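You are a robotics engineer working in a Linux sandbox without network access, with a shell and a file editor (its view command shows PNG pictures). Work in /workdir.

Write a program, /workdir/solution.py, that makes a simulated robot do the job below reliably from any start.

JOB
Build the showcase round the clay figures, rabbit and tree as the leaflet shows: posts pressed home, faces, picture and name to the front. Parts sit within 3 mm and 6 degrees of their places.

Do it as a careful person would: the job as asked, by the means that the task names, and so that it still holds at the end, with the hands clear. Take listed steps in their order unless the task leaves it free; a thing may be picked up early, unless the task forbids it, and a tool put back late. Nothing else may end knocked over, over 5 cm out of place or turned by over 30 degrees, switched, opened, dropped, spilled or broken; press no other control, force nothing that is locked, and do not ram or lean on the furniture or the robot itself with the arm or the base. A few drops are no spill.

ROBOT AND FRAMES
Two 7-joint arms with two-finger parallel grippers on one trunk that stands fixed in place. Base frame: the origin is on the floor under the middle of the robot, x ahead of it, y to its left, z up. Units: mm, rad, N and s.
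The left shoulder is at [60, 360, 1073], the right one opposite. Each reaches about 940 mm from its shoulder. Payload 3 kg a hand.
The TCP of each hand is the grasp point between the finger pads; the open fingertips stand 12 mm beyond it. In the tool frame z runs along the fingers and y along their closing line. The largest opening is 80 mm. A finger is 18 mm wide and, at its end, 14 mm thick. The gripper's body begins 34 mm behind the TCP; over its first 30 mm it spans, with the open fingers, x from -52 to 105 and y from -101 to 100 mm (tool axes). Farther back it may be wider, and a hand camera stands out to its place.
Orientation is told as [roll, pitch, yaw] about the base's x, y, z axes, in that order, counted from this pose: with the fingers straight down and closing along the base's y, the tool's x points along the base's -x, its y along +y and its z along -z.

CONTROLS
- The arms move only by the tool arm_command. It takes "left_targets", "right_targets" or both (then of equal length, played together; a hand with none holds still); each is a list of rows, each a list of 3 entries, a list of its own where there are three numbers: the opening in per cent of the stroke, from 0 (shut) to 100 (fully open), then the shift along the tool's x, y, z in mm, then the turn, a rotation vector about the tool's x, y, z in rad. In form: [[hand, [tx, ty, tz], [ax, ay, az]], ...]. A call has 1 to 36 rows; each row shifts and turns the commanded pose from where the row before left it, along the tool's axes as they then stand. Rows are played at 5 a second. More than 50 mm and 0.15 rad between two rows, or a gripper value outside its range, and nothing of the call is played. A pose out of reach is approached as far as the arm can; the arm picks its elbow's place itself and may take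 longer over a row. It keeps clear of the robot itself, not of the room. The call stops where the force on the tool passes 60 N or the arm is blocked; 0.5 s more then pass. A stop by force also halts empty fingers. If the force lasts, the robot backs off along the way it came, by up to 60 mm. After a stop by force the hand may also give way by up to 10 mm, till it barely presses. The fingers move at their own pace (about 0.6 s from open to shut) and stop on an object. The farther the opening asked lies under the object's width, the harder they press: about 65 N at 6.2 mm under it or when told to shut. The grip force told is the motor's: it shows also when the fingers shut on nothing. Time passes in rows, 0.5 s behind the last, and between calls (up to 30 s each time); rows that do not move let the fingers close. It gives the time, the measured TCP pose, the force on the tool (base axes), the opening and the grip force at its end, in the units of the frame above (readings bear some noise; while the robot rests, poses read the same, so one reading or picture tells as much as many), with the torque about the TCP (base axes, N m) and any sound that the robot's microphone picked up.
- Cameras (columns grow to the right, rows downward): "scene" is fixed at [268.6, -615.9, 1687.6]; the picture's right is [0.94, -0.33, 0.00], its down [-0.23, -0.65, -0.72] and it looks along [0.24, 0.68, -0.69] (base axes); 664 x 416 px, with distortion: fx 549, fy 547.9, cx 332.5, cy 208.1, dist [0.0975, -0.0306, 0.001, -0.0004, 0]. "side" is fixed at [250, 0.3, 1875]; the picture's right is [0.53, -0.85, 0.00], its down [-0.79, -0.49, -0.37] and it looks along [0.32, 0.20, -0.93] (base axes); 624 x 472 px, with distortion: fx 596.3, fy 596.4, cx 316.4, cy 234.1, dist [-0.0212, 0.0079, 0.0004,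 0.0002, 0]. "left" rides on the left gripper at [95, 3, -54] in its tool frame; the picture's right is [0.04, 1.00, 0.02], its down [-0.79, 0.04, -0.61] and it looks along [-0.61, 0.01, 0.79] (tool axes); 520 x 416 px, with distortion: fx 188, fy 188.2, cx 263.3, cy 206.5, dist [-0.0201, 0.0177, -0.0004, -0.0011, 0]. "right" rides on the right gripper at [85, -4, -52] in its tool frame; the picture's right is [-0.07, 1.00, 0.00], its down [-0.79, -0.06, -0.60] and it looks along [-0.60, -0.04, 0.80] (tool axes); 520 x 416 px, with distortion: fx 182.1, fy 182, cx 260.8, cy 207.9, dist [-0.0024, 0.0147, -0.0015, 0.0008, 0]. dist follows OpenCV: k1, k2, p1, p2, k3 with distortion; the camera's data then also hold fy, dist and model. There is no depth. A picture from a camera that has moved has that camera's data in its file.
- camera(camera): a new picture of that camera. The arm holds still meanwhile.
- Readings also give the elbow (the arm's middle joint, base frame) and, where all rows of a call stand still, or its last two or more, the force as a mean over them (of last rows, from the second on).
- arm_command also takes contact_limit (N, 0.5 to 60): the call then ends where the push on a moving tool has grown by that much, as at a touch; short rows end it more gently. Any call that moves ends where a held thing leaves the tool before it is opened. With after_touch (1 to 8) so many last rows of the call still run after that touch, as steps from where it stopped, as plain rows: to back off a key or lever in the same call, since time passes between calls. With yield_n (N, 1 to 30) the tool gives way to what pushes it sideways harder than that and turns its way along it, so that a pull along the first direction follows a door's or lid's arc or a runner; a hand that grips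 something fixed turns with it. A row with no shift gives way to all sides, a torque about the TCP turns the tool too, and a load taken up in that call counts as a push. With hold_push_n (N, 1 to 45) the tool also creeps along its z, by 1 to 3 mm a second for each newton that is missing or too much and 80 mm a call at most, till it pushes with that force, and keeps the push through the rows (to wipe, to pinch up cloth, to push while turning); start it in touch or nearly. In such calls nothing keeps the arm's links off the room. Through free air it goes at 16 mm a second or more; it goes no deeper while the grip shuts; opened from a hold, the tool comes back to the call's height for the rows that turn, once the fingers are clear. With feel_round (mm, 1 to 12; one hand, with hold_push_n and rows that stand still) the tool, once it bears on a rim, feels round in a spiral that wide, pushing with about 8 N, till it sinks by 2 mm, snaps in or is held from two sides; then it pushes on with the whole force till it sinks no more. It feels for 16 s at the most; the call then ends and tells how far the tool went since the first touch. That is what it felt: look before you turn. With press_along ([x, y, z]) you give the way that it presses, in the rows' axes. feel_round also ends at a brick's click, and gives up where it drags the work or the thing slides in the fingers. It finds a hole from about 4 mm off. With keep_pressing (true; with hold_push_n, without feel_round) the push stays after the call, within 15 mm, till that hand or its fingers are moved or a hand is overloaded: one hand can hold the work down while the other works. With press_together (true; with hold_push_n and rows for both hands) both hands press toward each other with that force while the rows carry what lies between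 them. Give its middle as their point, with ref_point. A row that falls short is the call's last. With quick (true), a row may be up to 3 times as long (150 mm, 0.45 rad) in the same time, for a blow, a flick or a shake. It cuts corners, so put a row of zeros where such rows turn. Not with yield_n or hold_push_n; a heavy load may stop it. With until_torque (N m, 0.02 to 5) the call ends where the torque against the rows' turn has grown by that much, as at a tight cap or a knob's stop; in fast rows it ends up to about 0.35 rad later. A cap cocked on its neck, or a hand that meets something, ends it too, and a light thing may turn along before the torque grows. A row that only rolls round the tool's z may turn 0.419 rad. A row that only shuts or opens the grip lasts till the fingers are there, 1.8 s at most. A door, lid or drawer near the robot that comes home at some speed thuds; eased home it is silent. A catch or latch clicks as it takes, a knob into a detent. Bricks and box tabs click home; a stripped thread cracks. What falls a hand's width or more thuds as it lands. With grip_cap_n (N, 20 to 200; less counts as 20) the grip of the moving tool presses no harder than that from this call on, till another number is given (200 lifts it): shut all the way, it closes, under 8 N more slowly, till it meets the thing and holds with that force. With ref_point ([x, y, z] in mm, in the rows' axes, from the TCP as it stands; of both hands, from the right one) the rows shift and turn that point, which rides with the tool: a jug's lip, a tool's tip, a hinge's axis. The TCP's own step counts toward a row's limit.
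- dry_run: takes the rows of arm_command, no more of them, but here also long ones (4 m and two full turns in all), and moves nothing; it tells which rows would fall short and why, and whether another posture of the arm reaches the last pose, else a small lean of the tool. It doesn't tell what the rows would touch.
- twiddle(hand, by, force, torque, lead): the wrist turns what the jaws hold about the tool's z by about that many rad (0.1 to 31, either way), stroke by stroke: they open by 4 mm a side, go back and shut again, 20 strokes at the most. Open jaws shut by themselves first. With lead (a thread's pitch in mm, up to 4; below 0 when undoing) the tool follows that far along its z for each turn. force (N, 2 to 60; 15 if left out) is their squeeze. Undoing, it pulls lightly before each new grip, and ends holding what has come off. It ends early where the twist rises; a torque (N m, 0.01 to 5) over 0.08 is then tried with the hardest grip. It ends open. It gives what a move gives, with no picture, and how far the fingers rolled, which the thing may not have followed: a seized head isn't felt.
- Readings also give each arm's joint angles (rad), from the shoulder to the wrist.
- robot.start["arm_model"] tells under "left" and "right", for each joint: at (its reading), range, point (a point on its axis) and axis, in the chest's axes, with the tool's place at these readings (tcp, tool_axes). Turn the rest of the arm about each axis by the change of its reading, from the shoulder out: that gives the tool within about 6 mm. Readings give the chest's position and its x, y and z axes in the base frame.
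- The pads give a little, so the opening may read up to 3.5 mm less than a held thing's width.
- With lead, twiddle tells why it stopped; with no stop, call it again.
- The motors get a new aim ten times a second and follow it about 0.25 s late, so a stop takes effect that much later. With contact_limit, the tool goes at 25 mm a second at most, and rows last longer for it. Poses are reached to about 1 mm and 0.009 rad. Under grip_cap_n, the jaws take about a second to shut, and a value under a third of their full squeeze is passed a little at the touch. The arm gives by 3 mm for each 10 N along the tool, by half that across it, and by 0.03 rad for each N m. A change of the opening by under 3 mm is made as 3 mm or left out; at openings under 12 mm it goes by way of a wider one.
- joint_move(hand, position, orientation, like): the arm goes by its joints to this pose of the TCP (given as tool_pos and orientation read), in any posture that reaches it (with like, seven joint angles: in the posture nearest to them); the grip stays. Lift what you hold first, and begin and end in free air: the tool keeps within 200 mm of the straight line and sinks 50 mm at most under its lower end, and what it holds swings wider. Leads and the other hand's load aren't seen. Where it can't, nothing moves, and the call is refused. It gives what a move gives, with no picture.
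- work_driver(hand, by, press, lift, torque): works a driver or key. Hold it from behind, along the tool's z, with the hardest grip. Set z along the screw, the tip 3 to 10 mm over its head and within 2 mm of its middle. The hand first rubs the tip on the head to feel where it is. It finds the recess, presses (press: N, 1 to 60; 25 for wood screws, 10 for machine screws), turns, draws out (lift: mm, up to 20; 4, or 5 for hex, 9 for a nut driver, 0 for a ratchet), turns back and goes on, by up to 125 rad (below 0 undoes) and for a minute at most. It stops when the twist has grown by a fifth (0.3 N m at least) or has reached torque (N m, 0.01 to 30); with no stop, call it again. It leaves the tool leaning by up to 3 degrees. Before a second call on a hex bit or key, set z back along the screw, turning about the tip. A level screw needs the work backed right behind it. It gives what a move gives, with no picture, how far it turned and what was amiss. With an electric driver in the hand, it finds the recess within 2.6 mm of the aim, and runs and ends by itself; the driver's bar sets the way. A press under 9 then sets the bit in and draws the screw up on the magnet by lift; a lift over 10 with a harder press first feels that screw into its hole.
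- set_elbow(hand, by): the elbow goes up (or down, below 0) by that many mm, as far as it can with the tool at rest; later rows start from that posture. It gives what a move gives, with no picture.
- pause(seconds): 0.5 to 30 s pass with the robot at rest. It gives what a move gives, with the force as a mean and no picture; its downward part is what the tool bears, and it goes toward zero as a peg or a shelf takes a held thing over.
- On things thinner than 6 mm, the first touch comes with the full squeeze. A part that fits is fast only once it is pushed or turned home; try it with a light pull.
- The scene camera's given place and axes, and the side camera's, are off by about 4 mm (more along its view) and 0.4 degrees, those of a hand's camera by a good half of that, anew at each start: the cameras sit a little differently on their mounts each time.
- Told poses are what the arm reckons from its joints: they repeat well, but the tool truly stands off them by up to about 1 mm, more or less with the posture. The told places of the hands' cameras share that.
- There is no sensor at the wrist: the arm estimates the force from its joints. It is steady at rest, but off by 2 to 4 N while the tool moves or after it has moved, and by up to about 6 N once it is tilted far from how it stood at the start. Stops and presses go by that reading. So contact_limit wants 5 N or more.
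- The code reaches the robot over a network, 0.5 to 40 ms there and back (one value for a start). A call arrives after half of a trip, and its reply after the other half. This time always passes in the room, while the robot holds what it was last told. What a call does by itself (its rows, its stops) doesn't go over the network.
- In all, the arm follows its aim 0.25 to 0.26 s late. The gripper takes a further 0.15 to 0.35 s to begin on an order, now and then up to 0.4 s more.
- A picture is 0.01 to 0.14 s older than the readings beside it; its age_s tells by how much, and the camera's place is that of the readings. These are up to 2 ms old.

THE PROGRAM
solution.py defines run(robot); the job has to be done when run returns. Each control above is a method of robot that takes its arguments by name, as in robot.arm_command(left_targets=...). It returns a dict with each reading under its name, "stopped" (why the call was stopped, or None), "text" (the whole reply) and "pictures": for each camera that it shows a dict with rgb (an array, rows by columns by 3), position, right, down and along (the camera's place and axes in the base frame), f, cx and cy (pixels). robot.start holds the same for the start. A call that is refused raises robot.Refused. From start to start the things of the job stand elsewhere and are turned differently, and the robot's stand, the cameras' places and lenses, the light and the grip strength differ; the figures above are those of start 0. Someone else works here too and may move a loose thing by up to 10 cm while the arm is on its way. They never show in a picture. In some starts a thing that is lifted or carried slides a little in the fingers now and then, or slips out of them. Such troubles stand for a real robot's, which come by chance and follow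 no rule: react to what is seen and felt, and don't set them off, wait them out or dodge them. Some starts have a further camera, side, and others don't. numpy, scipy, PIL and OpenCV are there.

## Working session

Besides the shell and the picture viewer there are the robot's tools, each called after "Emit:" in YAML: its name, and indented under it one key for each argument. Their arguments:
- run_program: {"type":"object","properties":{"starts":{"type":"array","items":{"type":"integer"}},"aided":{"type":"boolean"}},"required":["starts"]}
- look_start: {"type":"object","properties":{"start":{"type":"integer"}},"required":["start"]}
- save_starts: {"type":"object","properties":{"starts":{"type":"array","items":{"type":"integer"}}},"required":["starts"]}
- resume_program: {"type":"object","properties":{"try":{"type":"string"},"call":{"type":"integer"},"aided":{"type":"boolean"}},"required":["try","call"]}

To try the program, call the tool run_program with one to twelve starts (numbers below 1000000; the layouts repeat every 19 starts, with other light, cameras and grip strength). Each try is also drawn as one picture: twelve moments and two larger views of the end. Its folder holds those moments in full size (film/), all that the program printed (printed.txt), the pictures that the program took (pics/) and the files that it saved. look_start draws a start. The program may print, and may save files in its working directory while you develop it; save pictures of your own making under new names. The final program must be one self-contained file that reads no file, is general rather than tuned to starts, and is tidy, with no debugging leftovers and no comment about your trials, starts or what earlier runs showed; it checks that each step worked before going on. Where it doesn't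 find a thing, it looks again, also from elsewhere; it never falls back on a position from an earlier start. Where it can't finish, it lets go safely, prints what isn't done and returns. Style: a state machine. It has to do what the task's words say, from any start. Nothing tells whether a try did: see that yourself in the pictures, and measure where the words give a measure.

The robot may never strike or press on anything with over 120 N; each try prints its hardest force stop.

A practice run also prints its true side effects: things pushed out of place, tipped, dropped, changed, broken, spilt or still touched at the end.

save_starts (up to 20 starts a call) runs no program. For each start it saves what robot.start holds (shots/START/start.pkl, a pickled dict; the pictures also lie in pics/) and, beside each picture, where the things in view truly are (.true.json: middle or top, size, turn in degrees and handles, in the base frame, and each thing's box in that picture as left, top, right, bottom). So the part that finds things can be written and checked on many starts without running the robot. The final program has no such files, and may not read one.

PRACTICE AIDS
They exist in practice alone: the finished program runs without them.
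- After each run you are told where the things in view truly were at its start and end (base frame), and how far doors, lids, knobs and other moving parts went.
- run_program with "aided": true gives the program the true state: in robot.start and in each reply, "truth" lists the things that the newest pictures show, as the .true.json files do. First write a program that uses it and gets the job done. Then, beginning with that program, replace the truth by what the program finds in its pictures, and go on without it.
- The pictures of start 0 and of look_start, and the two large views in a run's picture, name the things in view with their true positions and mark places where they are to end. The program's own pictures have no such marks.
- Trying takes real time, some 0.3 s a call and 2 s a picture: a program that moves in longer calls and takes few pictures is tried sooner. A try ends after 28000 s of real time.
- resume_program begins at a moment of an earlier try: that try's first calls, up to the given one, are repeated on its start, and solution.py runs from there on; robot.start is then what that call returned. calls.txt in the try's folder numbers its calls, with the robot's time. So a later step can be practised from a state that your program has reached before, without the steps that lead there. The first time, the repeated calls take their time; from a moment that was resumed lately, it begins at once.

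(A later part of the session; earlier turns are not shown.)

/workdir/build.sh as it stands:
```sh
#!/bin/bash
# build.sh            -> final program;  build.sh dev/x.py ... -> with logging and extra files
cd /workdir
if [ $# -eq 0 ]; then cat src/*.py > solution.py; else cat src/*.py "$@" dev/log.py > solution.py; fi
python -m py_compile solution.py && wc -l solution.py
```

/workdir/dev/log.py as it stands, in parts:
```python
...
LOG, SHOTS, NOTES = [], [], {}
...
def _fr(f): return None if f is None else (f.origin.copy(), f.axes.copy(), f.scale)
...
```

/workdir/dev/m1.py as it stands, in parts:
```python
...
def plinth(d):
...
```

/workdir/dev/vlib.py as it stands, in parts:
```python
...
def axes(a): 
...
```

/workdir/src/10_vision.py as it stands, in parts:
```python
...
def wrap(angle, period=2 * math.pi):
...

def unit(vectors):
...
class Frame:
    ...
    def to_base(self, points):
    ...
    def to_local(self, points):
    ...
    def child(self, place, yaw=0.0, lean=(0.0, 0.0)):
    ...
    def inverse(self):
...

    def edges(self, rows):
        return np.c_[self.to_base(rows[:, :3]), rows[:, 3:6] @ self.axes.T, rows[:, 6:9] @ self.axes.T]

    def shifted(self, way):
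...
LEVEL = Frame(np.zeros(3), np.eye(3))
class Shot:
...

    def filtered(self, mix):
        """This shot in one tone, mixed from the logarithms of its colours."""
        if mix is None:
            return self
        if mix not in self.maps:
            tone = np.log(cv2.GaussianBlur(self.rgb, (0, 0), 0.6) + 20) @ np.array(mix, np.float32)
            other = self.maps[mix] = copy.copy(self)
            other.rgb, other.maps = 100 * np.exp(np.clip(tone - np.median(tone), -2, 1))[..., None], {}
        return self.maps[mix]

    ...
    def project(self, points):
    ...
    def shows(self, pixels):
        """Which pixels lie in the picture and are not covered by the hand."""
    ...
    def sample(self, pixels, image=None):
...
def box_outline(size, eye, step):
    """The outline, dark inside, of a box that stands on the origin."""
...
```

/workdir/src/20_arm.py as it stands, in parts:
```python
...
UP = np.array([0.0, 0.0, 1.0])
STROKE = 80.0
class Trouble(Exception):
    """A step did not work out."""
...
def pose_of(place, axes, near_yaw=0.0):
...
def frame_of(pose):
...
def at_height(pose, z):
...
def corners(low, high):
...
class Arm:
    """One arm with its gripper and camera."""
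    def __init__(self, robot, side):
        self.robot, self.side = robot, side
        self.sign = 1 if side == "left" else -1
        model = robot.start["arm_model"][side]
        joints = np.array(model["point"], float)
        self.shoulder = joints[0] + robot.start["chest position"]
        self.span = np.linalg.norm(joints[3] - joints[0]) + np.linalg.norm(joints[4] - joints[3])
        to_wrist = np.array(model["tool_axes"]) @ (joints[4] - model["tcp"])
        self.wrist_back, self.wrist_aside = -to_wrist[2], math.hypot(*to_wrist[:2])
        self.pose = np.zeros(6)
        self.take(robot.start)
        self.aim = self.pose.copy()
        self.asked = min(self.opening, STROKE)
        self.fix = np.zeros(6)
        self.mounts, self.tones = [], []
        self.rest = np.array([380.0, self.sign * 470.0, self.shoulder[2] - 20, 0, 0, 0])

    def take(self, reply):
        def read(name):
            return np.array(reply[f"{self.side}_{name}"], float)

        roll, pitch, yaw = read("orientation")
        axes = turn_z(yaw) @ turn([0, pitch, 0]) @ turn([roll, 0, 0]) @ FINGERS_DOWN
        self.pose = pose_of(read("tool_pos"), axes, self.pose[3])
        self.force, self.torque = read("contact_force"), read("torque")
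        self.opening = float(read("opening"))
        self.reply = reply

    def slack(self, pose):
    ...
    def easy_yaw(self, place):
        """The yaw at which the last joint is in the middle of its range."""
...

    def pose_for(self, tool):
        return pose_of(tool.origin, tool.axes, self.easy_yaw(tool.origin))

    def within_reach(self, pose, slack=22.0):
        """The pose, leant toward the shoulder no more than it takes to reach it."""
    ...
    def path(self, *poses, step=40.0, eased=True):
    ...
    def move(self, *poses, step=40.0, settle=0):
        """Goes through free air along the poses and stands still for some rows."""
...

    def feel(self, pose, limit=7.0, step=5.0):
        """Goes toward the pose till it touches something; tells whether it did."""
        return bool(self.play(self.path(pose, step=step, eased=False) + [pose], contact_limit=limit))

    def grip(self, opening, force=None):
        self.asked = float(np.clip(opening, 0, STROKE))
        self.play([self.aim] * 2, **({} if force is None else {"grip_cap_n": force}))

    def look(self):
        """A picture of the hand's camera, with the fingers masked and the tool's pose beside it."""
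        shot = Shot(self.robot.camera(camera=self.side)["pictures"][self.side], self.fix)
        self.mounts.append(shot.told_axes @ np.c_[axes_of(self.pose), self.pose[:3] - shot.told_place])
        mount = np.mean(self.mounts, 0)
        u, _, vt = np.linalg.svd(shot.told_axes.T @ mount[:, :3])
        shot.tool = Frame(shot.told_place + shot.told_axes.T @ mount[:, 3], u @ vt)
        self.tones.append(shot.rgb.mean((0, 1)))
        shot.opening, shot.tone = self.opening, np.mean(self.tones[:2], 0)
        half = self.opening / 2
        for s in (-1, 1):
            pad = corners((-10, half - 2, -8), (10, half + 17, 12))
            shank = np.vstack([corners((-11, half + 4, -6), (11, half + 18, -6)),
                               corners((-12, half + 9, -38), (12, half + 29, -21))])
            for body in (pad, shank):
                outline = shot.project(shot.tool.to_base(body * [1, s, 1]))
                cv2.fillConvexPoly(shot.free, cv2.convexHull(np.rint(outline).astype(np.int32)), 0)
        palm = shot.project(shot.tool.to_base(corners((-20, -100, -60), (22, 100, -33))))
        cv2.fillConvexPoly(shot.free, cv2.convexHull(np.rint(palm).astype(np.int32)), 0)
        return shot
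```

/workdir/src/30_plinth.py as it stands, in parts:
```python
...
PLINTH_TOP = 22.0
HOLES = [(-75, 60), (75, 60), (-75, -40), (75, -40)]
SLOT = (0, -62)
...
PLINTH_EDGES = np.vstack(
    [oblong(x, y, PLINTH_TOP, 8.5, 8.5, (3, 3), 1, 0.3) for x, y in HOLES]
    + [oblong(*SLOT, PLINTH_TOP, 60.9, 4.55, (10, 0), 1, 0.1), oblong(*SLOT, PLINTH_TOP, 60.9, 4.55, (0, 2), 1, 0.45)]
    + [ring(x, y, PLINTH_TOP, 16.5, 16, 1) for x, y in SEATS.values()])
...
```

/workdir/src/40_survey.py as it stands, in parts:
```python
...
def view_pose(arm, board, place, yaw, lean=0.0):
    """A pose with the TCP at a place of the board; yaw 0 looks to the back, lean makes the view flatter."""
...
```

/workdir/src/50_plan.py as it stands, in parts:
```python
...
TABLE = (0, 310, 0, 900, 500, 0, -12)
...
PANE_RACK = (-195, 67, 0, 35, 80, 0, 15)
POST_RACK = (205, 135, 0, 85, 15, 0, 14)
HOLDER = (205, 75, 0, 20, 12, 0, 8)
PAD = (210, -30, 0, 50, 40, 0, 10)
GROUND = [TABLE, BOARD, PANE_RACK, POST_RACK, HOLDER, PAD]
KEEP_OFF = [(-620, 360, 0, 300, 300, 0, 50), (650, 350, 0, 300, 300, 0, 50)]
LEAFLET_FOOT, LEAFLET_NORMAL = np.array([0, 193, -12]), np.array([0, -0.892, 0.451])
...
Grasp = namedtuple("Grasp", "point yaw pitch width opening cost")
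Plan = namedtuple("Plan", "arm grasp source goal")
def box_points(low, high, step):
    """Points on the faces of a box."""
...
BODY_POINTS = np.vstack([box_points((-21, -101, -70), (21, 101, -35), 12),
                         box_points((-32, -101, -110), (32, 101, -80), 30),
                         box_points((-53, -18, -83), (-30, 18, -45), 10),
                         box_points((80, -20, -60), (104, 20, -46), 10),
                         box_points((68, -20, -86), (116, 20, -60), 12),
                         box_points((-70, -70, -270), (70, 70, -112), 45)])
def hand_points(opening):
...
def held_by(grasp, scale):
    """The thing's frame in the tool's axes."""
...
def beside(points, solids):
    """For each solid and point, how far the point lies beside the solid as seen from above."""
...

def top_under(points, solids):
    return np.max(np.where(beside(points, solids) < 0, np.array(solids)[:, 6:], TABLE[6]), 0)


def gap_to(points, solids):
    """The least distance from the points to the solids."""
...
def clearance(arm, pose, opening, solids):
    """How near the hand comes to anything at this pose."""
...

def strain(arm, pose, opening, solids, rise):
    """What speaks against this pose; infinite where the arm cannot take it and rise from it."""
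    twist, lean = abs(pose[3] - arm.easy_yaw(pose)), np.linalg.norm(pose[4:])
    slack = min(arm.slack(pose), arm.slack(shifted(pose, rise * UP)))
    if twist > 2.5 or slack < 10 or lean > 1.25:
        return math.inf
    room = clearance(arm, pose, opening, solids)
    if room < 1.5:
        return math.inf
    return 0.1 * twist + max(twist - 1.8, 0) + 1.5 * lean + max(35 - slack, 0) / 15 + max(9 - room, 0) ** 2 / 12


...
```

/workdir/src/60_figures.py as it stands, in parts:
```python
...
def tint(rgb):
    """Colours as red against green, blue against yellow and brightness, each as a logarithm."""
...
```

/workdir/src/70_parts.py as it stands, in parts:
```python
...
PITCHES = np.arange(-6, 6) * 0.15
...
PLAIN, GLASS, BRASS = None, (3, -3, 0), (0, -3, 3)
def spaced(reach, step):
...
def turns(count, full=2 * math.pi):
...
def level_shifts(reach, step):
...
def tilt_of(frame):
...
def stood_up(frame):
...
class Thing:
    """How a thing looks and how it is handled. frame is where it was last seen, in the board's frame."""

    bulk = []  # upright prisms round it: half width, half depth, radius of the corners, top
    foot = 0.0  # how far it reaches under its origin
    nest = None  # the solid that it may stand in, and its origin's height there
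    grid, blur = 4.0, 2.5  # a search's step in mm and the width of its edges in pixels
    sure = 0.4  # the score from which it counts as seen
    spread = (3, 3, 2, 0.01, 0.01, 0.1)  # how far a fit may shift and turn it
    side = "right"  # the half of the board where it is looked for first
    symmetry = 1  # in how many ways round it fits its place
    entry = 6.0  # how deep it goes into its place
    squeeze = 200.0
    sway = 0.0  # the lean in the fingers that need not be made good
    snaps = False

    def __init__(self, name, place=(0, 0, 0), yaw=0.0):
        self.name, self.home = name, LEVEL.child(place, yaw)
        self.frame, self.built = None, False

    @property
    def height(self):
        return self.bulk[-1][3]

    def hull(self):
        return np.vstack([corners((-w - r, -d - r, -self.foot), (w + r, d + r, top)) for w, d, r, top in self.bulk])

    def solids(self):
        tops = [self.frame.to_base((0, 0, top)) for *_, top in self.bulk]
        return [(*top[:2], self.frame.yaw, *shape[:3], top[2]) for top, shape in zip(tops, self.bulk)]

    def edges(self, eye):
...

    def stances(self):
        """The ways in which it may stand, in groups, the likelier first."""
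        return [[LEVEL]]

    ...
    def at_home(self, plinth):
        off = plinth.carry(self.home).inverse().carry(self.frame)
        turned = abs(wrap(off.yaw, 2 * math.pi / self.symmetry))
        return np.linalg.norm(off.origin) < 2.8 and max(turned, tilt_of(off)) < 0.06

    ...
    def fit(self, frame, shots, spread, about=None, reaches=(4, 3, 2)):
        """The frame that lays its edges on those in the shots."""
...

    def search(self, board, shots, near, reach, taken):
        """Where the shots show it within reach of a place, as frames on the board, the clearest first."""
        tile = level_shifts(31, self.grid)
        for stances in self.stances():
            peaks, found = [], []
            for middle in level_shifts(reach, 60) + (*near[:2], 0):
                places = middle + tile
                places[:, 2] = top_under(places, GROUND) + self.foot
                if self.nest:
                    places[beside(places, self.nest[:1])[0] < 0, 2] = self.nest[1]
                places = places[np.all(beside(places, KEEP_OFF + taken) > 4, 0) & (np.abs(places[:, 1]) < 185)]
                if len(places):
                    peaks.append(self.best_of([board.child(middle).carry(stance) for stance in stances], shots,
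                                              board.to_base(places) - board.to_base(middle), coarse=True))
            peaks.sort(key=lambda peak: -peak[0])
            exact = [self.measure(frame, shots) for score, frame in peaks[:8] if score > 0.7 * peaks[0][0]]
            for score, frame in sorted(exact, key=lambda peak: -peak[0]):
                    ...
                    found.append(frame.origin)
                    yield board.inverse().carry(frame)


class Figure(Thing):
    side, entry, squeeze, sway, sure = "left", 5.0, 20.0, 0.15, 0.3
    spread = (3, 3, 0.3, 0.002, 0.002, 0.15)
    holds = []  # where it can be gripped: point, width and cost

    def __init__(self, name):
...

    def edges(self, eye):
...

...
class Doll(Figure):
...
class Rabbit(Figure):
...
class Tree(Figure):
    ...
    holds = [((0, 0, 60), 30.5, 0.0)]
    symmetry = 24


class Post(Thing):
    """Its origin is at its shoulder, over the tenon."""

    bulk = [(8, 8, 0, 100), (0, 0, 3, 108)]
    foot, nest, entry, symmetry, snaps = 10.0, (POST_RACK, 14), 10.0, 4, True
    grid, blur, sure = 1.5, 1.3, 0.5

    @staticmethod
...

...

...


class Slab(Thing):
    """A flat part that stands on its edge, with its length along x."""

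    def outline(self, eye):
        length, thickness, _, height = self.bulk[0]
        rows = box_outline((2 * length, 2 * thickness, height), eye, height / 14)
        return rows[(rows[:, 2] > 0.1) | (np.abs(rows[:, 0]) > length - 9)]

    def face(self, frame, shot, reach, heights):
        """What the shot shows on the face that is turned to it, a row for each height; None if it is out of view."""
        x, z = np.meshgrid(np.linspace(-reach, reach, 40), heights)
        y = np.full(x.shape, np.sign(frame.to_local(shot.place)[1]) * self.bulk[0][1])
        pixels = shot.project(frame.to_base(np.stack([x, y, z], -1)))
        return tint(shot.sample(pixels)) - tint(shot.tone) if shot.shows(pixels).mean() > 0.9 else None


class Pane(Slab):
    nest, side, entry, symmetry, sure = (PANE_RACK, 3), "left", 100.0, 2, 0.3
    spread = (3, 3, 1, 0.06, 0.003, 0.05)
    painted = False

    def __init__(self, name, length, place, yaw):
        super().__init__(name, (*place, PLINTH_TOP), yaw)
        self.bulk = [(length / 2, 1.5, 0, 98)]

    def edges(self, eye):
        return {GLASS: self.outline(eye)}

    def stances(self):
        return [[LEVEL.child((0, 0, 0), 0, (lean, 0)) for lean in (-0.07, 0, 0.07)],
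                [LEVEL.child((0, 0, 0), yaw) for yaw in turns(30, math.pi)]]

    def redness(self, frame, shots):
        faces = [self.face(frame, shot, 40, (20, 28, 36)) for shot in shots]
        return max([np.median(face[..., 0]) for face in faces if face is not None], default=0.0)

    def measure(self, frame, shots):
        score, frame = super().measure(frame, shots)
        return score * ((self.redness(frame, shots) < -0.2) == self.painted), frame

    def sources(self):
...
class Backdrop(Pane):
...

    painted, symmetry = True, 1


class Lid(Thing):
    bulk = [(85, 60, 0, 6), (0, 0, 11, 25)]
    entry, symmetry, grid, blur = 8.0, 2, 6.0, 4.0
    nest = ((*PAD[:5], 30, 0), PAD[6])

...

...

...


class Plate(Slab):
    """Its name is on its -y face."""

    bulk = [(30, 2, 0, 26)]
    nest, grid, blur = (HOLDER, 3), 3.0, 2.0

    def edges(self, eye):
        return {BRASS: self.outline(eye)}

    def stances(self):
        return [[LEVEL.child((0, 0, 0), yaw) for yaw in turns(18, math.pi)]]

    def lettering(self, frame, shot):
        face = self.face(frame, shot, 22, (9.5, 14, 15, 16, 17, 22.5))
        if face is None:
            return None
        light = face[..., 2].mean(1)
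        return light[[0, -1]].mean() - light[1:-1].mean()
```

View /workdir/v/a.png

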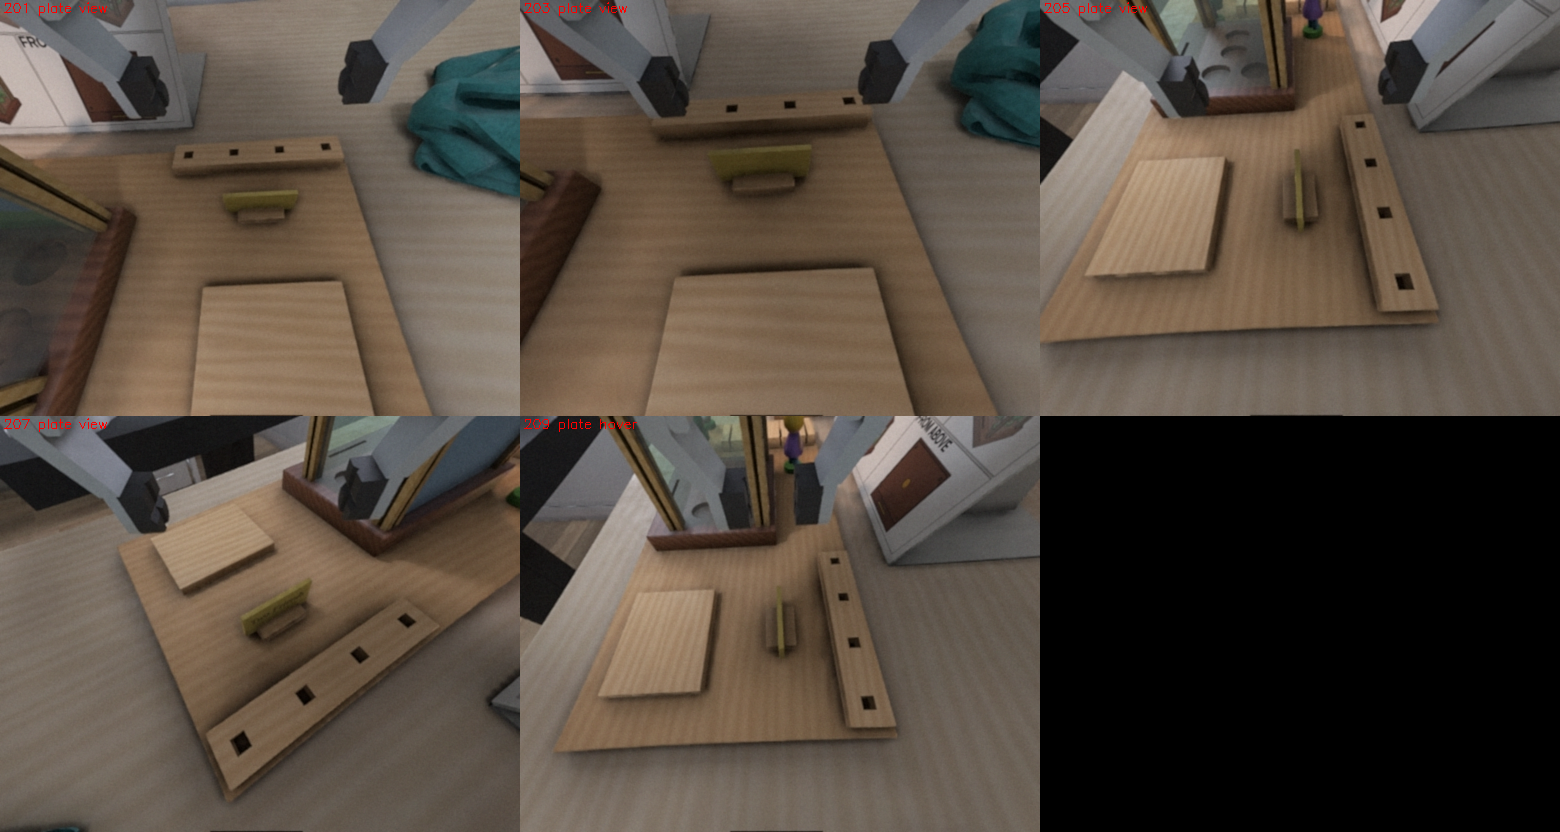

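```bash
cd /workdir && python - <<'EOF'
import re
def sub(f,a,b,n=1):
    s=open(f).read(); assert a in s,(f,a); open(f,'w').write(s.replace(a,b,n))
# ---- arm
f='src/20_arm.py'
sub(f,'''        self.pose = np.zeros(6)
        self.take(robot.start)''','''        self.pose, self.heard = np.zeros(6), ""
        self.take(robot.start)''')
sub(f,'''        self.fix = np.zeros(6)
''','''        self.fix, self.board = np.zeros(6), None
''')
sub(f,'''        self.reply = reply
''','''        self.heard += str(reply.get("heard") or "")
        self.reply = reply
''')
sub(f,'''    def pose_for(self, tool):
        return pose_of(tool.origin, tool.axes, self.easy_yaw(tool.origin))
''','''    def holding(self, held, frame):
        """The pose at which a thing that is held so has this frame on the board."""
        tool = self.board.carry(frame).carry(held.inverse())
        return pose_of(tool.origin, tool.axes, self.easy_yaw(tool.origin))
''')
sub(f,'''    def feel(self, pose, limit=7.0, step=5.0):
        """Goes toward the pose till it touches something; tells whether it did."""
        return bool(self.play(self.path(pose, step=step, eased=False) + [pose], contact_limit=limit))
''','''    def feel(self, pose, limit=7.0, step=5.0):
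        """Goes toward the pose; tells whether it met something, which it did if a second go gets no farther."""
        for go in range(6):
            before = self.pose[:3].copy()
            if not self.play(self.path(pose, step=step, eased=False) + [pose], contact_limit=limit):
                return False
            if go and np.linalg.norm(self.pose[:3] - before) < 1.0:
                break
            step = min(step, 2.5)
        return True
''')
sub(f,'''            for body in (pad, shank):
                outline = shot.project(shot.tool.to_base(body * [1, s, 1]))
                cv2.fillConvexPoly(shot.free, cv2.convexHull(np.rint(outline).astype(np.int32)), 0)
        palm = shot.project(shot.tool.to_base(corners((-20, -100, -60), (22, 100, -33))))
        cv2.fillConvexPoly(shot.free, cv2.convexHull(np.rint(palm).astype(np.int32)), 0)
        return shot
''','''            for body in (pad, shank):
                shot = shot.without(shot.tool.to_base(body * [1, s, 1]))
        return shot.without(shot.tool.to_base(corners((-20, -100, -60), (22, 100, -33))))
''')
# ---- vision
f='src/10_vision.py'
sub(f,'''    def filtered(self, mix):''','''    def without(self, body):
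        """This shot with what the body covers left out."""
        other = copy.copy(self)
        other.free, other.maps = self.free.copy(), {}
        cv2.fillConvexPoly(other.free, cv2.convexHull(np.rint(self.project(body)).astype(np.int32)), 0)
        return other

    def filtered(self, mix):''')
sub(f,'''    def edges(self, rows):''','''    def sees(self, other):
        """The other frame in this one's axes."""
        return self.inverse().carry(other)

    def edges(self, rows):''')
# ---- plan
f='src/50_plan.py'
s=open(f).read()
s=s[:s.index('def strain')]+'''def strain(arm, pose, opening, solids):
    """What speaks against this pose; infinite where the arm cannot take it and rise from it."""
    twist, lean = abs(pose[3] - arm.easy_yaw(pose)), np.linalg.norm(pose[4:])
    slack = min(arm.slack(pose), arm.slack(shifted(pose, 140 * UP)))
    if twist > 2.5 or slack < 8 or lean > 1.25:
        return math.inf
    room = clearance(arm, pose, opening, solids)
    if room < 1.5:
        return math.inf
    return 0.1 * twist + max(twist - 1.8, 0) + 1.5 * lean + max(35 - slack, 0) / 15 + max(9 - room, 0) ** 2 / 12


def choose_plan(arms, grasps, sources, goals, solids):
    """The plan with the least strain, or None. Sources and goals are frames, each with a cost."""
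    def cost_at(arm, grasp, frame):
        return strain(arm, arm.holding(held_by(grasp, arm.board.scale), frame), grasp.opening, solids)

    picks = [(0.7 * rank + extra + grasp.cost + cost_at(arm, grasp, source), arm, grasp, source)
             for rank, arm in enumerate(arms) for grasp in grasps for extra, source in sources]
    least, best = math.inf, None
    for cost, arm, grasp, source in sorted(picks, key=lambda pick: pick[0]):
        for extra, goal in goals:
            if cost + extra < least:
                total = cost + extra + cost_at(arm, grasp, goal)
                if total < least:
                    least, best = total, Plan(arm, grasp, source, goal)
    return best
'''
s=s.replace('''KEEP_OFF =''','''STOCK = ([(-195, y + 2, 0, half, 1.5, 5, 101) for y, half in ((0, 42), (45, 42), (90, 67), (135, 67))]
         + [(x, 135, 0, 8, 8, 0, 122) for x in (135, 181, 227, 273)])
KEEP_OFF =''')
s=s.replace('''def top_under(points, solids):
    return np.max(np.where(beside(points, solids) < 0, np.array(solids)[:, 6:], TABLE[6]), 0)
''','''def top_under(points, solids, margin=0.0):
    return np.max(np.where(beside(points, solids) < margin, np.array(solids)[:, 6:], TABLE[6]), 0)


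def in_sight(points, eye, solids):
    steps = (points + np.arange(2, 150, 4)[:, None, None] * unit(eye - points)).reshape(-1, 3)
    return np.all((top_under(steps, solids, -0.5) < steps[:, 2]).reshape(-1, len(points)), 0)
''')
open(f,'w').write(s)
# ---- parts
f='src/70_parts.py'
s=open(f).read()
s=s.replace('''    side = "right"  # the half of the board where it is looked for first
''','''    play = (2, 0.3, 2, 0.004, 0.05, 0.004)  # how far it may shift and turn in the fingers, in the tool's axes
    side = "right"  # the half of the board where it is looked for first
    sights = (0.3, -1.0)  # the left hand's yaws for a close look at it
''')
s=s.replace('''    squeeze = 200.0
''','''    squeeze, push = 200.0, 7.0  # the forces with which it is held and set in
''')
s=s.replace('''        return np.vstack([corners((-w - r, -d - r, -self.foot), (w + r, d + r, top)) for w, d, r, top in self.bulk])

    def solids(self):
        tops = [self.frame.to_base((0, 0, top)) for *_, top in self.bulk]
        return [(*top[:2], self.frame.yaw, *shape[:3], top[2]) for top, shape in zip(tops, self.bulk)]
''','''        return np.vstack([box_points((-w - r, -d - r, -self.foot), (w + r, d + r, top), 20) for w, d, r, top in self.bulk])

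    def solids(self, frame):
        tops = [frame.to_base((0, 0, top)) for *_, top in self.bulk]
        return [(*top[:2], frame.yaw, *shape[:3], top[2]) for top, shape in zip(tops, self.bulk)]
''')
s=s.replace('''    def stances(self):
        """The ways in which''','''    def fits_hand(self, grasp, scale):
        return gap_to(held_by(grasp, scale).to_local(BODY_POINTS * (1, 0, 1)), self.solids(LEVEL)) > 2.5

    def stances(self):
        """The ways in which''')
s=s.replace("off = plinth.carry(self.home).inverse().carry(self.frame)","off = plinth.carry(self.home).sees(self.frame)")
s=s.replace('''    def search(self, board''','''    def measure_held(self, held, shot):
        """Its frame in the tool's axes, from what that was at last, with the score."""
        frame = self.fit(shot.tool.carry(held), [shot], self.play, shot.tool, (6, 4, 3, 2))
        return self.score(frame, [shot])[0], shot.tool.sees(frame)

    def search(self, board''')
s=s.replace("level_shifts(31, self.grid)","level_shifts(21, self.grid)").replace("level_shifts(reach, 60)","level_shifts(reach, 40)")
s=s.replace("yield board.inverse().carry(frame)","yield board.sees(frame)")
s=s.replace('''    side, entry, squeeze, sway, sure = "left", 5.0, 20.0, 0.15, 0.3
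    spread = (3, 3, 0.3, 0.002, 0.002, 0.15)
''','''    side, entry, squeeze, push, sway, sure = "left", 5.0, 20.0, 6.0, 0.15, 0.3
    spread, play = (3, 3, 0.3, 0.002, 0.002, 0.15), (1.5, 1, 1, 0.05, 0.08, 0.01)
    sights = (0.5, -0.3, -1.3, -2.5)
''')
s=s.replace('''    symmetry = 24
''','''    symmetry, sights = 24, Thing.sights
''')
s=s.replace('''foot, nest, entry, symmetry, snaps = 10.0, (POST_RACK, 14), 10.0, 4, True''','''foot, nest, entry, symmetry, push, snaps = 10.0, (POST_RACK, 14), 10.0, 4, 15.0, True''')
a=s.index('class Slab'); b=s.index('class Lid')
s=s[:a]+'''class Slab(Thing):
    """A flat part that stands on its edge, with its length along x and its front, if it has one, toward -y."""

    sights = (0.4, -0.3, -1.2)

    def outline(self, eye):
        length, thickness, _, height = self.bulk[0]
        rows = box_outline((2 * length, 2 * thickness, height), eye, height / 14)
        return rows[(rows[:, 2] > 0.1) | (np.abs(rows[:, 0]) > length - 9)]

    def faces(self, frame, shots, reach, heights):
        """For each shot that shows a face well: 1 for the front or -1 for the back, and its tints at the heights."""
        x, z = np.meshgrid(np.linspace(-reach, reach, 40), heights)
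        for shot in shots:
            way = unit(frame.to_local(shot.place) - (0, 0, z.mean()))[1]
            pixels = shot.project(frame.to_base(np.stack([x, np.full(x.shape, np.sign(way) * self.bulk[0][1]), z], -1)))
            if abs(way) > 0.25 and shot.shows(pixels).all():
                yield -np.sign(way), tint(shot.sample(pixels)) - tint(shot.tone)

    def frontness(self, frame, shots):
        """Above zero where the shots say that the frame has it the right way round."""
        return 0.0

    def measure(self, frame, shots):
        score, frame = super().measure(frame, shots)
        return score, frame.child((0, 0, 0), math.pi * (self.frontness(frame, shots) < 0))


class Pane(Slab):
    nest, side, entry, symmetry, sure = (PANE_RACK, 3), "left", 100.0, 2, 0.3
    spread, play = (3, 3, 1, 0.06, 0.003, 0.05), (0.3, 0.2, 0.3, 0.003, 0.003, 0.003)
    painted = False

    def __init__(self, name, length, place, yaw=0.0):
        super().__init__(name, (*place, PLINTH_TOP), yaw)
        self.bulk = [(length / 2, 1.5, 0, 98)]

    def edges(self, eye):
        return {GLASS: self.outline(eye)}

    def stances(self):
        return [[LEVEL.child((0, 0, 0), 0, (lean, 0)) for lean in (-0.07, 0, 0.07)],
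                [LEVEL.child((0, 0, 0), yaw) for yaw in turns(30, math.pi)]]

    def blueness(self, frame, shots):
        sky = [np.median(face[..., 1] - face[..., 0]) for _, face in self.faces(frame, shots, 40, (42, 50))]
        return min(sky, default=0.0)

    def sources(self):
        """It has some play in the rack, and the closing fingers set its lean."""
        return [(20 * abs(lean), stood_up(self.frame).child((0, 0, 0), 0, (lean, 0))) for lean in (0, -0.05, 0.05)]

    def grasps(self, scale):
        return [Grasp((x, 0, 90), yaw, pitch, 3.0, 17.0, abs(x) / 25) for x in spaced(self.bulk[0][0] - 20, 12.5)
                for yaw in (-math.pi / 2, math.pi / 2) for pitch in PITCHES]


class Backdrop(Pane):
    painted, symmetry = True, 1

    def frontness(self, frame, shots):
        """The front has a yellow sun in its blue; the back is plain."""
        return sum(side * (np.ptp(face[..., 1].mean(0)) - 0.35) for side, face in self.faces(frame, shots, 55, (74, 77, 80)))


'''+s[b:s.index('class Plate')]+'''class Plate(Slab):
    bulk = [(30, 2, 0, 26)]
    nest, grid, blur = (HOLDER, 3), 3.0, 2.0
    sights = (0.0, -1.2, -2.9)

    def edges(self, eye):
        return {BRASS: self.outline(eye)}

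    def stances(self):
        return [[LEVEL.child((0, 0, 0), yaw) for yaw in turns(18, math.pi)]]

    def frontness(self, frame, shots):
        """The name makes a band of the front darker than its rims."""
        weights = np.array([0.5, -0.25, -0.25, -0.25, -0.25, 0.5])
        faces = self.faces(frame, shots, 22, (9.5, 14, 15, 16, 17, 22.5))
        return sum(side * (weights @ face[..., 2].mean(1) - 0.04) for side, face in faces)

    def grasps(self, scale):
        return [Grasp((0, y, 24), yaw, pitch, 60 * scale, 60 * scale + 14, abs(y) / 4)
                for y in (0, -3) for yaw in turns(2) for pitch in PITCHES]

    def goals(self, plinth):
        """The hand can only set it in from the front, so it may have to be turned and stood on the pad first."""
        stand = LEVEL.child((PAD[0] + 5, PAD[1] - 15, PAD[6]))
        return super().goals(plinth) + [(15 + abs(yaw), stand.child((0, 0, 0), yaw)) for yaw in spaced(0.6, 0.2)]


class Plinth(Thing):
    bulk = [(90, 75, 0, PLINTH_TOP)]
    spread, grid, blur, sure = (3, 3, 0.5, 0.002, 0.002, 0.03), 2.0, 1.5, 0.3

    def __init__(self, parts):
        super().__init__("plinth")
        self.parts, self.frame = parts, LEVEL

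    def edges(self, eye):
        """Its holes, as far as they are still open and in sight, and the posts that stand in it."""
        built = [part for part in self.parts if part.built]
        solids = [TABLE] + [solid for part in built for solid in part.solids(part.home)]
        posts = [part.home.edges(part.edges(part.home.to_local(eye))[PLAIN]) for part in built if isinstance(part, Post)]
        rows = np.vstack([PLINTH_EDGES[top_under(PLINTH_EDGES, solids, 2.5) < 0], *posts])
        opaque = [solid for part in built if part.hides for solid in part.solids(part.home)]
        return {PLAIN: rows[in_sight(rows[:, :3], eye, [TABLE] + opaque)]}

    def stances(self):
        return [[LEVEL.child((0, 0, 0), self.frame.yaw + yaw) for yaw in spaced(reach, 0.04)] for reach in (0.05, 0.5)]


def leaflet():
    """The parts, step by step."""
    return [[Rabbit("rabbit"), Tree("tree")],
            [Doll("pink figure"), Doll("purple figure")],
            [Post("post", (*hole, PLINTH_TOP)) for hole in HOLES],
            [Backdrop("backdrop", 140, (0, 60))],
            [Pane("narrow pane", 90, (x, 10), math.pi / 2) for x in (75, -75)],
            [Pane("wide pane", 140, (0, -40))],
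            [Lid("lid", (0, 10, PLINTH_TOP + 100))],
            [Plate("name plate", (*SLOT, PLINTH_TOP - Plate.entry))]]
'''
s=s.replace('''    snaps = False
''','''    snaps, hides = False, True  # whether it clicks home, and whether it hides what is behind or under it
''')
s=s.replace("    painted = False\n","    hides = False\n").replace("painted, symmetry = True, 1","hides, symmetry = True, 1")
s=s.replace("entry, symmetry, grid, blur = 8.0, 2, 6.0, 4.0","entry, symmetry, grid, blur, hides = 8.0, 2, 6.0, 4.0, False\n    play = (2, 0.5, 1, 0.01, 0.03, 0.05)")
open(f,'w').write(s)
EOF
cat > src/80_bench.py <<'EOF'


# ---------------------------------------------------------------- moving and looking about the board

LOOKOUTS = {"left": [(-170, 20), (-60, -20), (-260, 60)], "right": [(190, 20), (60, -20), (260, 60)]}


class Bench:
    """Knows what stands where, and takes the working hand over it."""

    def __init__(self, robot, parts):
        self.arms = {side: Arm(robot, side) for side in ("right", "left")}
        self.arm = self.arms["right"]
        self.parts, self.plinth, self.stock = parts, Plinth(parts), list(STOCK)
        self.load, self.held = None, None

    def things(self, but=None):
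        """The solids of all things whose place is known."""
        known = [thing for thing in [self.plinth, *self.parts] if thing.frame and thing not in (but, self.load)]
        return [solid for thing in known for solid in thing.solids(thing.frame)]

    def solids(self, but=None):
        return GROUND + KEEP_OFF + self.stock + self.things(but)

    def note(self, thing, frame):
        """Takes a thing's frame from the working hand's base frame; a rack's place that it fills is no longer a guess."""
        thing.frame = self.arm.board.sees(frame)
        self.stock = [solid for solid in self.stock if np.linalg.norm(thing.frame.origin[:2] - solid[:2]) > 14]

    def rise_for(self, pose, margin, floor=0.0):
        """How far the hand has to rise from the pose till it and its load are over everything."""
        points = hand_points(max(self.arm.asked, self.arm.opening))
        if self.load:
            points = np.vstack([points, self.held.to_base(self.load.hull())])
        points = self.arm.board.to_local(frame_of(pose).to_base(points))
        tops = np.maximum(top_under(points, self.solids(), margin), floor)
        leaflet_gap = (points - LEAFLET_FOOT) @ LEAFLET_NORMAL
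        return self.arm.board.scale * max(np.max(tops + margin - points[:, 2]),
                                          np.max(margin - leaflet_gap) / LEAFLET_NORMAL[2])

    def travel(self, pose, settle=2):
        """Goes straight up, across and straight down to the pose."""
        arm = self.arm
        floor = 90.0 if np.linalg.norm(pose[:2] - arm.aim[:2]) > 40 else 0.0
        way = np.linspace(arm.aim, pose, 20)
        height = max(step[2] + self.rise_for(step, 16, floor) for step in way)
        ends = [arm.within_reach(at_height(end, max(height, end[2])), 3.0) for end in (arm.aim, pose)]
        arm.move(ends[0], ends[0], ends[1], ends[1], pose, settle=settle)

    def park(self):
        self.travel(self.arm.rest, settle=0)

    def use(self, arm):
        if arm is not self.arm:
            self.park()
            self.arm = arm

    def look_from(self, place, yaw):
        arm = self.arm
        pose = view_pose(arm, arm.board, place, yaw)
        pose[3] = np.clip(pose[3], arm.easy_yaw(pose) - 2.4, arm.easy_yaw(pose) + 2.4)
        self.travel(arm.within_reach(shifted(pose, max(self.rise_for(pose, 17), 0) * UP), 8.0))
        return arm.look()

    def overview(self, place):
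        return [self.look_from((place[0] + aside, place[1], 200), 0.0) for aside in (-30, 30)]

    def close_shots(self, thing, frame):
        top = frame.to_base((0, 0, thing.height)) + 36 * UP
        return [self.look_from(top, self.arm.sign * yaw) for yaw in thing.sights]

    def confirm(self, thing, frame, shots):
        """Measures the thing near the frame; tells whether the shots show it there."""
        score, frame = thing.measure(self.arm.board.carry(frame), shots)
        if score > thing.sure:
            self.note(thing, frame)
        return score > thing.sure

    def candidates(self, thing, shots, near):
        """Where the thing may be: where it was, then wherever the shots seem to show it."""
        if thing.frame and self.confirm(thing, thing.frame, shots):
            yield thing.frame
        yield from itertools.islice(thing.search(self.arm.board, shots, near, 165, self.things(thing)), 4)

    def find(self, part):
        """Looks for the part from each lookout in turn; the figures beside it are looked up with it."""
        others = [other for other in self.parts if isinstance(other, Figure) and not other.built and other is not part]
        for side in sorted(LOOKOUTS, key=lambda name: name != part.side):
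            self.use(self.arms[side])
            for place in LOOKOUTS[side]:
                shots = self.overview(place)
                for other in others:
                    other.frame = next(self.candidates(other, shots, place), other.frame)
                for frame in self.candidates(part, shots, place):
                    part.frame = frame
                    close = self.close_shots(part, frame)
                    if self.confirm(part, frame, close):
                        for other in others:
                            if other.frame and np.linalg.norm(other.frame.origin - frame.origin) < 120:
                                self.confirm(other, other.frame, close)
                        return
        raise Trouble(f"the {part.name} was not found")
EOF
cat > src/90_job.py <<'EOF'


# ---------------------------------------------------------------- the job

PECKS = [(0, 0)] + [(r * math.cos(a), r * math.sin(a)) for r, count in ((1.2, 4), (2.4, 8)) for a in turns(count)]
SETBACKS = 6


class Job:
    """The state machine. A state does one step, checks it and returns the next state."""

    def __init__(self, robot):
        self.robot, self.steps = robot, leaflet()
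        self.bench = Bench(robot, sum(self.steps, []))
        self.part, self.plan, self.goal = None, None, None
        self.setbacks = 0

    def run(self):
        state = self.survey
        while state:
            try:
                state = state()
            except (Trouble, self.robot.Refused) as trouble:
                print(f"Setback: {trouble}")
                self.setbacks += 1
                state = self.recover if self.setbacks <= SETBACKS + 2 else None
        missing = [part.name for part in self.bench.parts if not part.built]
        print(f"Not done: {', '.join(missing)}" if missing else "The showcase is built.")

    def goal_pose(self, above=0.0):
        bench = self.bench
        return shifted(bench.arm.holding(bench.held, bench.plinth.frame.carry(self.goal)), above * UP)

    def in_hand(self):
        width = self.plan.grasp.width
        return -min(4.5, width / 2) < self.bench.arm.opening - width < 4.0

    def survey(self):
        guesses = [(620, 20), (620, 250), (620, -200)]
        for arm in self.bench.arms.values():
            for each in self.bench.arms.values():
                each.move(at_height(each.aim, each.rest[2]), each.rest)
            survey(arm, guesses)
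            guesses.insert(0, arm.board.origin[:2])
            self.bench.arm = arm
        return self.next_part

    def next_part(self):
        self.part = next((part for step in self.steps for part in step if not part.built), None)
        return self.find if self.part else self.finish

    def find(self):
        self.bench.find(self.part)
        return self.choose

    def choose(self):
        bench, part = self.bench, self.part
        if part.at_home(bench.plinth.frame):
            part.built, self.setbacks = True, 0
            return self.next_part
        scale = bench.arm.board.scale
        arms = sorted(bench.arms.values(), key=lambda arm: arm is not bench.arm)
        grasps = [grasp for grasp in part.grasps(scale) if part.fits_hand(grasp, scale)]
        self.plan = choose_plan(arms, grasps, part.sources(), part.goals(bench.plinth.frame), bench.solids(part))
        if not self.plan:
            for step in self.steps:
                step.sort(key=lambda other: other is part)
            raise Trouble(f"there is no room to take the {part.name}")
        self.goal = bench.plinth.frame.sees(self.plan.goal)
        return self.approach

    def approach(self):
        bench, part, (arm, grasp, source, _) = self.bench, self.part, self.plan
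        bench.use(arm)
        pose = arm.holding(held_by(grasp, arm.board.scale), source)
        seen = arm.board.carry(part.frame)
        arm.asked = STROKE
        bench.travel(np.r_[seen.to_base(grasp.point) + (part.height - grasp.point[2] + 24) * UP, pose[3:]])
        score, frame = part.measure(seen, [arm.look()])
        return self.grip

    def grip(self):
        bench, part, (arm, grasp, source, _) = self.bench, self.part, self.plan
        held = held_by(grasp, arm.board.scale)
        pose = arm.holding(held, source)
        arm.grip(grasp.opening)
        if arm.feel(at_height(arm.aim, pose[2])):
            raise Trouble(f"the fingers met something beside the {part.name}")
        arm.move(pose, step=4)
        arm.grip(0, part.squeeze)
        if not self.in_hand():
            raise Trouble(f"the fingers did not get the {part.name}")
        bench.load, bench.held = part, held
        if arm.feel(shifted(pose, 20 * UP), 30):
            raise Trouble(f"the {part.name} is stuck")
        return self.carry

    def carry(self):
        self.bench.travel(self.goal_pose(self.part.entry * self.bench.arm.board.scale + 12))
        return self.align

    def align(self):
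        bench, part, arm = self.bench, self.part, self.bench.arm
        if not self.in_hand():
            raise Trouble(f"the {part.name} slipped out of the fingers")
        shot = arm.look()
        score, held = part.measure_held(bench.held, shot)
        frame = shot.tool.carry(held)
        bench.held = shot.tool.sees(stood_up(frame)) if tilt_of(frame) < part.sway else held
        bench.confirm(bench.plinth, bench.plinth.frame, [shot.without(frame.to_base(part.hull()))])
        return self.insert

    def insert(self):
        part, arm = self.part, self.bench.arm
        pose, entry = self.goal_pose(), part.entry * arm.board.scale
        arm.heard = ""
        for aside in PECKS:
            aim = shifted(pose, arm.board.axes @ (*aside, 0))
            arm.move(at_height(arm.aim, pose[2] + entry + 4), at_height(aim, pose[2] + entry + 4), step=10, settle=2)
            arm.feel(shifted(aim, -0.4 * part.push * UP), part.push, 2.0)
            if not self.in_hand():
                raise Trouble(f"the {part.name} slipped out of the fingers")
            if arm.pose[2] - pose[2] < min(entry / 2, 3.0):
                return self.press if part.snaps else self.release
        raise Trouble(f"the {part.name} did not go in")

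    def press(self):
        arm = self.bench.arm
        for force in (30, 42, 55):
            if "snap" not in arm.heard:
                arm.feel(shifted(arm.aim, -30 * UP), force, 2.0)
        return self.release

    def release(self):
        bench, part, arm = self.bench, self.part, self.bench.arm
        bench.note(part, stood_up(frame_of(arm.pose).carry(bench.held)))
        arm.move(at_height(arm.aim, arm.pose[2]))
        arm.grip(self.plan.grasp.opening)
        bench.load = None
        arm.move(shifted(arm.aim, 60 * UP), step=12)
        arm.asked = STROKE
        return self.check

    def check(self):
        bench, part = self.bench, self.part
        shots = bench.close_shots(part, part.frame)
        if not bench.confirm(part, part.frame, shots):
            raise Trouble(f"the {part.name} is not where it was put")
        hull = bench.arm.board.carry(part.frame).to_base(part.hull())
        bench.confirm(bench.plinth, bench.plinth.frame, [shot.without(hull) for shot in shots])
        return self.choose

    def recover(self):
        return None

    def finish(self):
        self.bench.park()


def run(robot):
    Job(robot).run()
EOF
cat > dev/trace.py <<'EOF'


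# tracing of the job's states and measurements, with the truth beside them when aided
KEY = {'pink figure': 'pink clay', 'purple figure': 'purple clay', 'rabbit': 'clay rabbit', 'tree': 'clay tree', 'narrow pane': 'narrow clear', 'wide pane': 'wide clear'}
JOB = [None]
def _f(f): return '(%.1f %.1f %.1f) y%.1f t%.1f' % (*f.origin, np.degrees(f.yaw), np.degrees(tilt_of(f)))
def _true(thing, base):
    A = JOB[0].bench.arm
    for name, kw, r in LOG[::-1]:
        if name == 'camera':
            T = [t for t in r.get('truth') or [] if KEY.get(thing.name, thing.name) in t['name']]
            if not T: return ''
            t = min(T, key=lambda t: np.linalg.norm(np.array(t['centre'][:2]) - base.origin[:2]))
            c = A.board.to_local([*t['centre'][:2], t['foot_top_z'][0]])
            return ' | true (%.1f %.1f %.1f) y%.0f t%d' % (*c, np.degrees(wrap(np.radians(t['yaw']) - A.board.yaw)), t['tilt'])
    return ''
TRACE = open('trace.txt', 'w')
def _p(*a): print('#%d' % len(LOG), *a, file=TRACE, flush=True)
_print = print
def print(*a, **k):
    _print(*a, **k)
    if 'file' not in k: _print('#%d' % len(LOG), '!!', *a, file=TRACE, flush=True)
def _wrap_state(name):
    old = getattr(Job, name)
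    def state(self):
        JOB[0] = self; A = self.bench.arm
        NOTES.setdefault('states', []).append(dict(call=len(LOG), state=name, part=self.part and self.bench.parts.index(self.part), arm=A.side, held=_fr(self.bench.held), plinth=_fr(self.bench.plinth.frame),
            frames=[_fr(p.frame) for p in self.bench.parts], built=[p.built for p in self.bench.parts], stock=list(self.bench.stock), grasp=self.plan and tuple(self.plan.grasp), goal=_fr(self.goal)))
        _p(name.upper(), self.part.name if self.part and name == 'find' else '', 't=%.0f' % A.reply['time'] if name == 'find' else '')
        out = old(self); A = self.bench.arm
        if name == 'survey':
            for a in self.bench.arms.values(): _p('  ', a.side, a.board.origin, '%.2f %.4f' % (np.degrees(a.board.yaw), a.board.scale), a.fix * [1, 1, 1, 1e3, 1e3, 1e3])
        if name == 'choose' and out == self.approach:
            a, g, s, t = self.plan; H = held_by(g, a.board.scale); S = self.bench.solids(self.part); P = [a.holding(H, f) for f in (s, t)]
            _p('   plan', a.side, g.point, 'yaw %.0f pitch %.2f' % (np.degrees(g.yaw), g.pitch), 'goal', _f(t), 'room', np.array([clearance(a, p, g.opening, S) for p in P]), 'slack', np.array([a.slack(p) for p in P]).round(), 'twist', np.array([p[3] - a.easy_yaw(p) for p in P]))
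        if name in ('grip', 'carry'): _p('   opening %.1f of %.1f force %.0f' % (A.opening, self.plan.grasp.width, A.reply[A.side + '_grip_force']))
        return out
    setattr(Job, name, state)
for _n, _v in list(vars(Job).items()):
    if callable(_v) and _v.__code__.co_argcount == 1 and _n not in ('run', 'in_hand'): _wrap_state(_n)
_DEPTH = [0]
def _wrap_measure(cls):
    old = cls.measure
    def measure(self, frame, shots):
        _DEPTH[0] += 1
        try: score, out = old(self, frame, shots)
        finally: _DEPTH[0] -= 1
        names = [f.name for f in traceback.extract_stack()[:-1]]
        if not _DEPTH[0] and 'search' not in names:
            B = JOB[0].bench.arm.board
            extra = ' front %.2f' % self.frontness(out, shots) if isinstance(self, (Backdrop, Plate)) else ''
            if isinstance(self, Pane): extra += ' blue %.2f' % self.blueness(out, shots)
            _p('   measure', self.name, len(shots), 's%.2f' % score, _f(B.sees(out)), 'd%.1f' % np.linalg.norm(out.origin - frame.origin) + extra + _true(self, out))
        return score, out
    cls.measure = measure
def _wrap_held(cls):
    old = cls.measure_held
    def measure_held(self, held, *a):
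        score, out = old(self, held, *a); A = JOB[0].bench.arm; d = out.carry(held.inverse()); F = frame_of(A.pose).carry(out)
        _p('   held', self.name, 's%.2f' % score, 'shift', d.origin, 'turn', np.degrees(cv2.Rodrigues(d.axes)[0].ravel()), _f(A.board.sees(F)) + _true(self, F))
        return score, out
    cls.measure_held = measure_held
def _all(c): return [c] + [x for s in c.__subclasses__() for x in _all(s)]
for _c in _all(Thing):
    if 'measure' in vars(_c): _wrap_measure(_c)
    if 'measure_held' in vars(_c): _wrap_held(_c)
_search = Thing.search
def _logged_search(self, board, shots, *a):
    t0 = time.process_time()
    for f in _search(self, board, shots, *a):
        _p('   search', self.name, 's%.2f' % self.score(board.carry(f), shots)[0], _f(f), 'cpu %.1f' % (time.process_time() - t0) + _true(self, board.carry(f)))
        yield f
Thing.search = _logged_search
_play = Arm.play
def _logged_play(self, path, **options):
    out = _play(self, path, **options); J = JOB[0]
    if out or self.reply.get('heard') or ('contact_limit' in options and J.bench.load and path[-1][2] < path[0][2]):
        h = 'h%.2f' % (self.pose[2] - J.goal_pose()[2]) if J.bench.load else ''
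        _p('     play', options.get('contact_limit'), h, self.board.to_local(self.pose[:3]) if self.board else '', 'F', self.force, 'g', self.opening, self.reply.get('heard') or '', (out or '')[:22 if 'contact' in (out or '') else 200])
    return out
Arm.play = _logged_play
EOF
cat > dev/lax.py <<'EOF'


# while thresholds are being set: go on even if the check does not see the part
_check = Job.check
def _lax_check(self):
    frame = self.part.frame
    try: return _check(self)
    except Trouble as e:
        print('lax:', e); self.part.frame = frame; return self.choose
Job.check = _lax_check
EOF
./build.sh dev/lax.py dev/trace.py
```

```text
1608 solution.py
```

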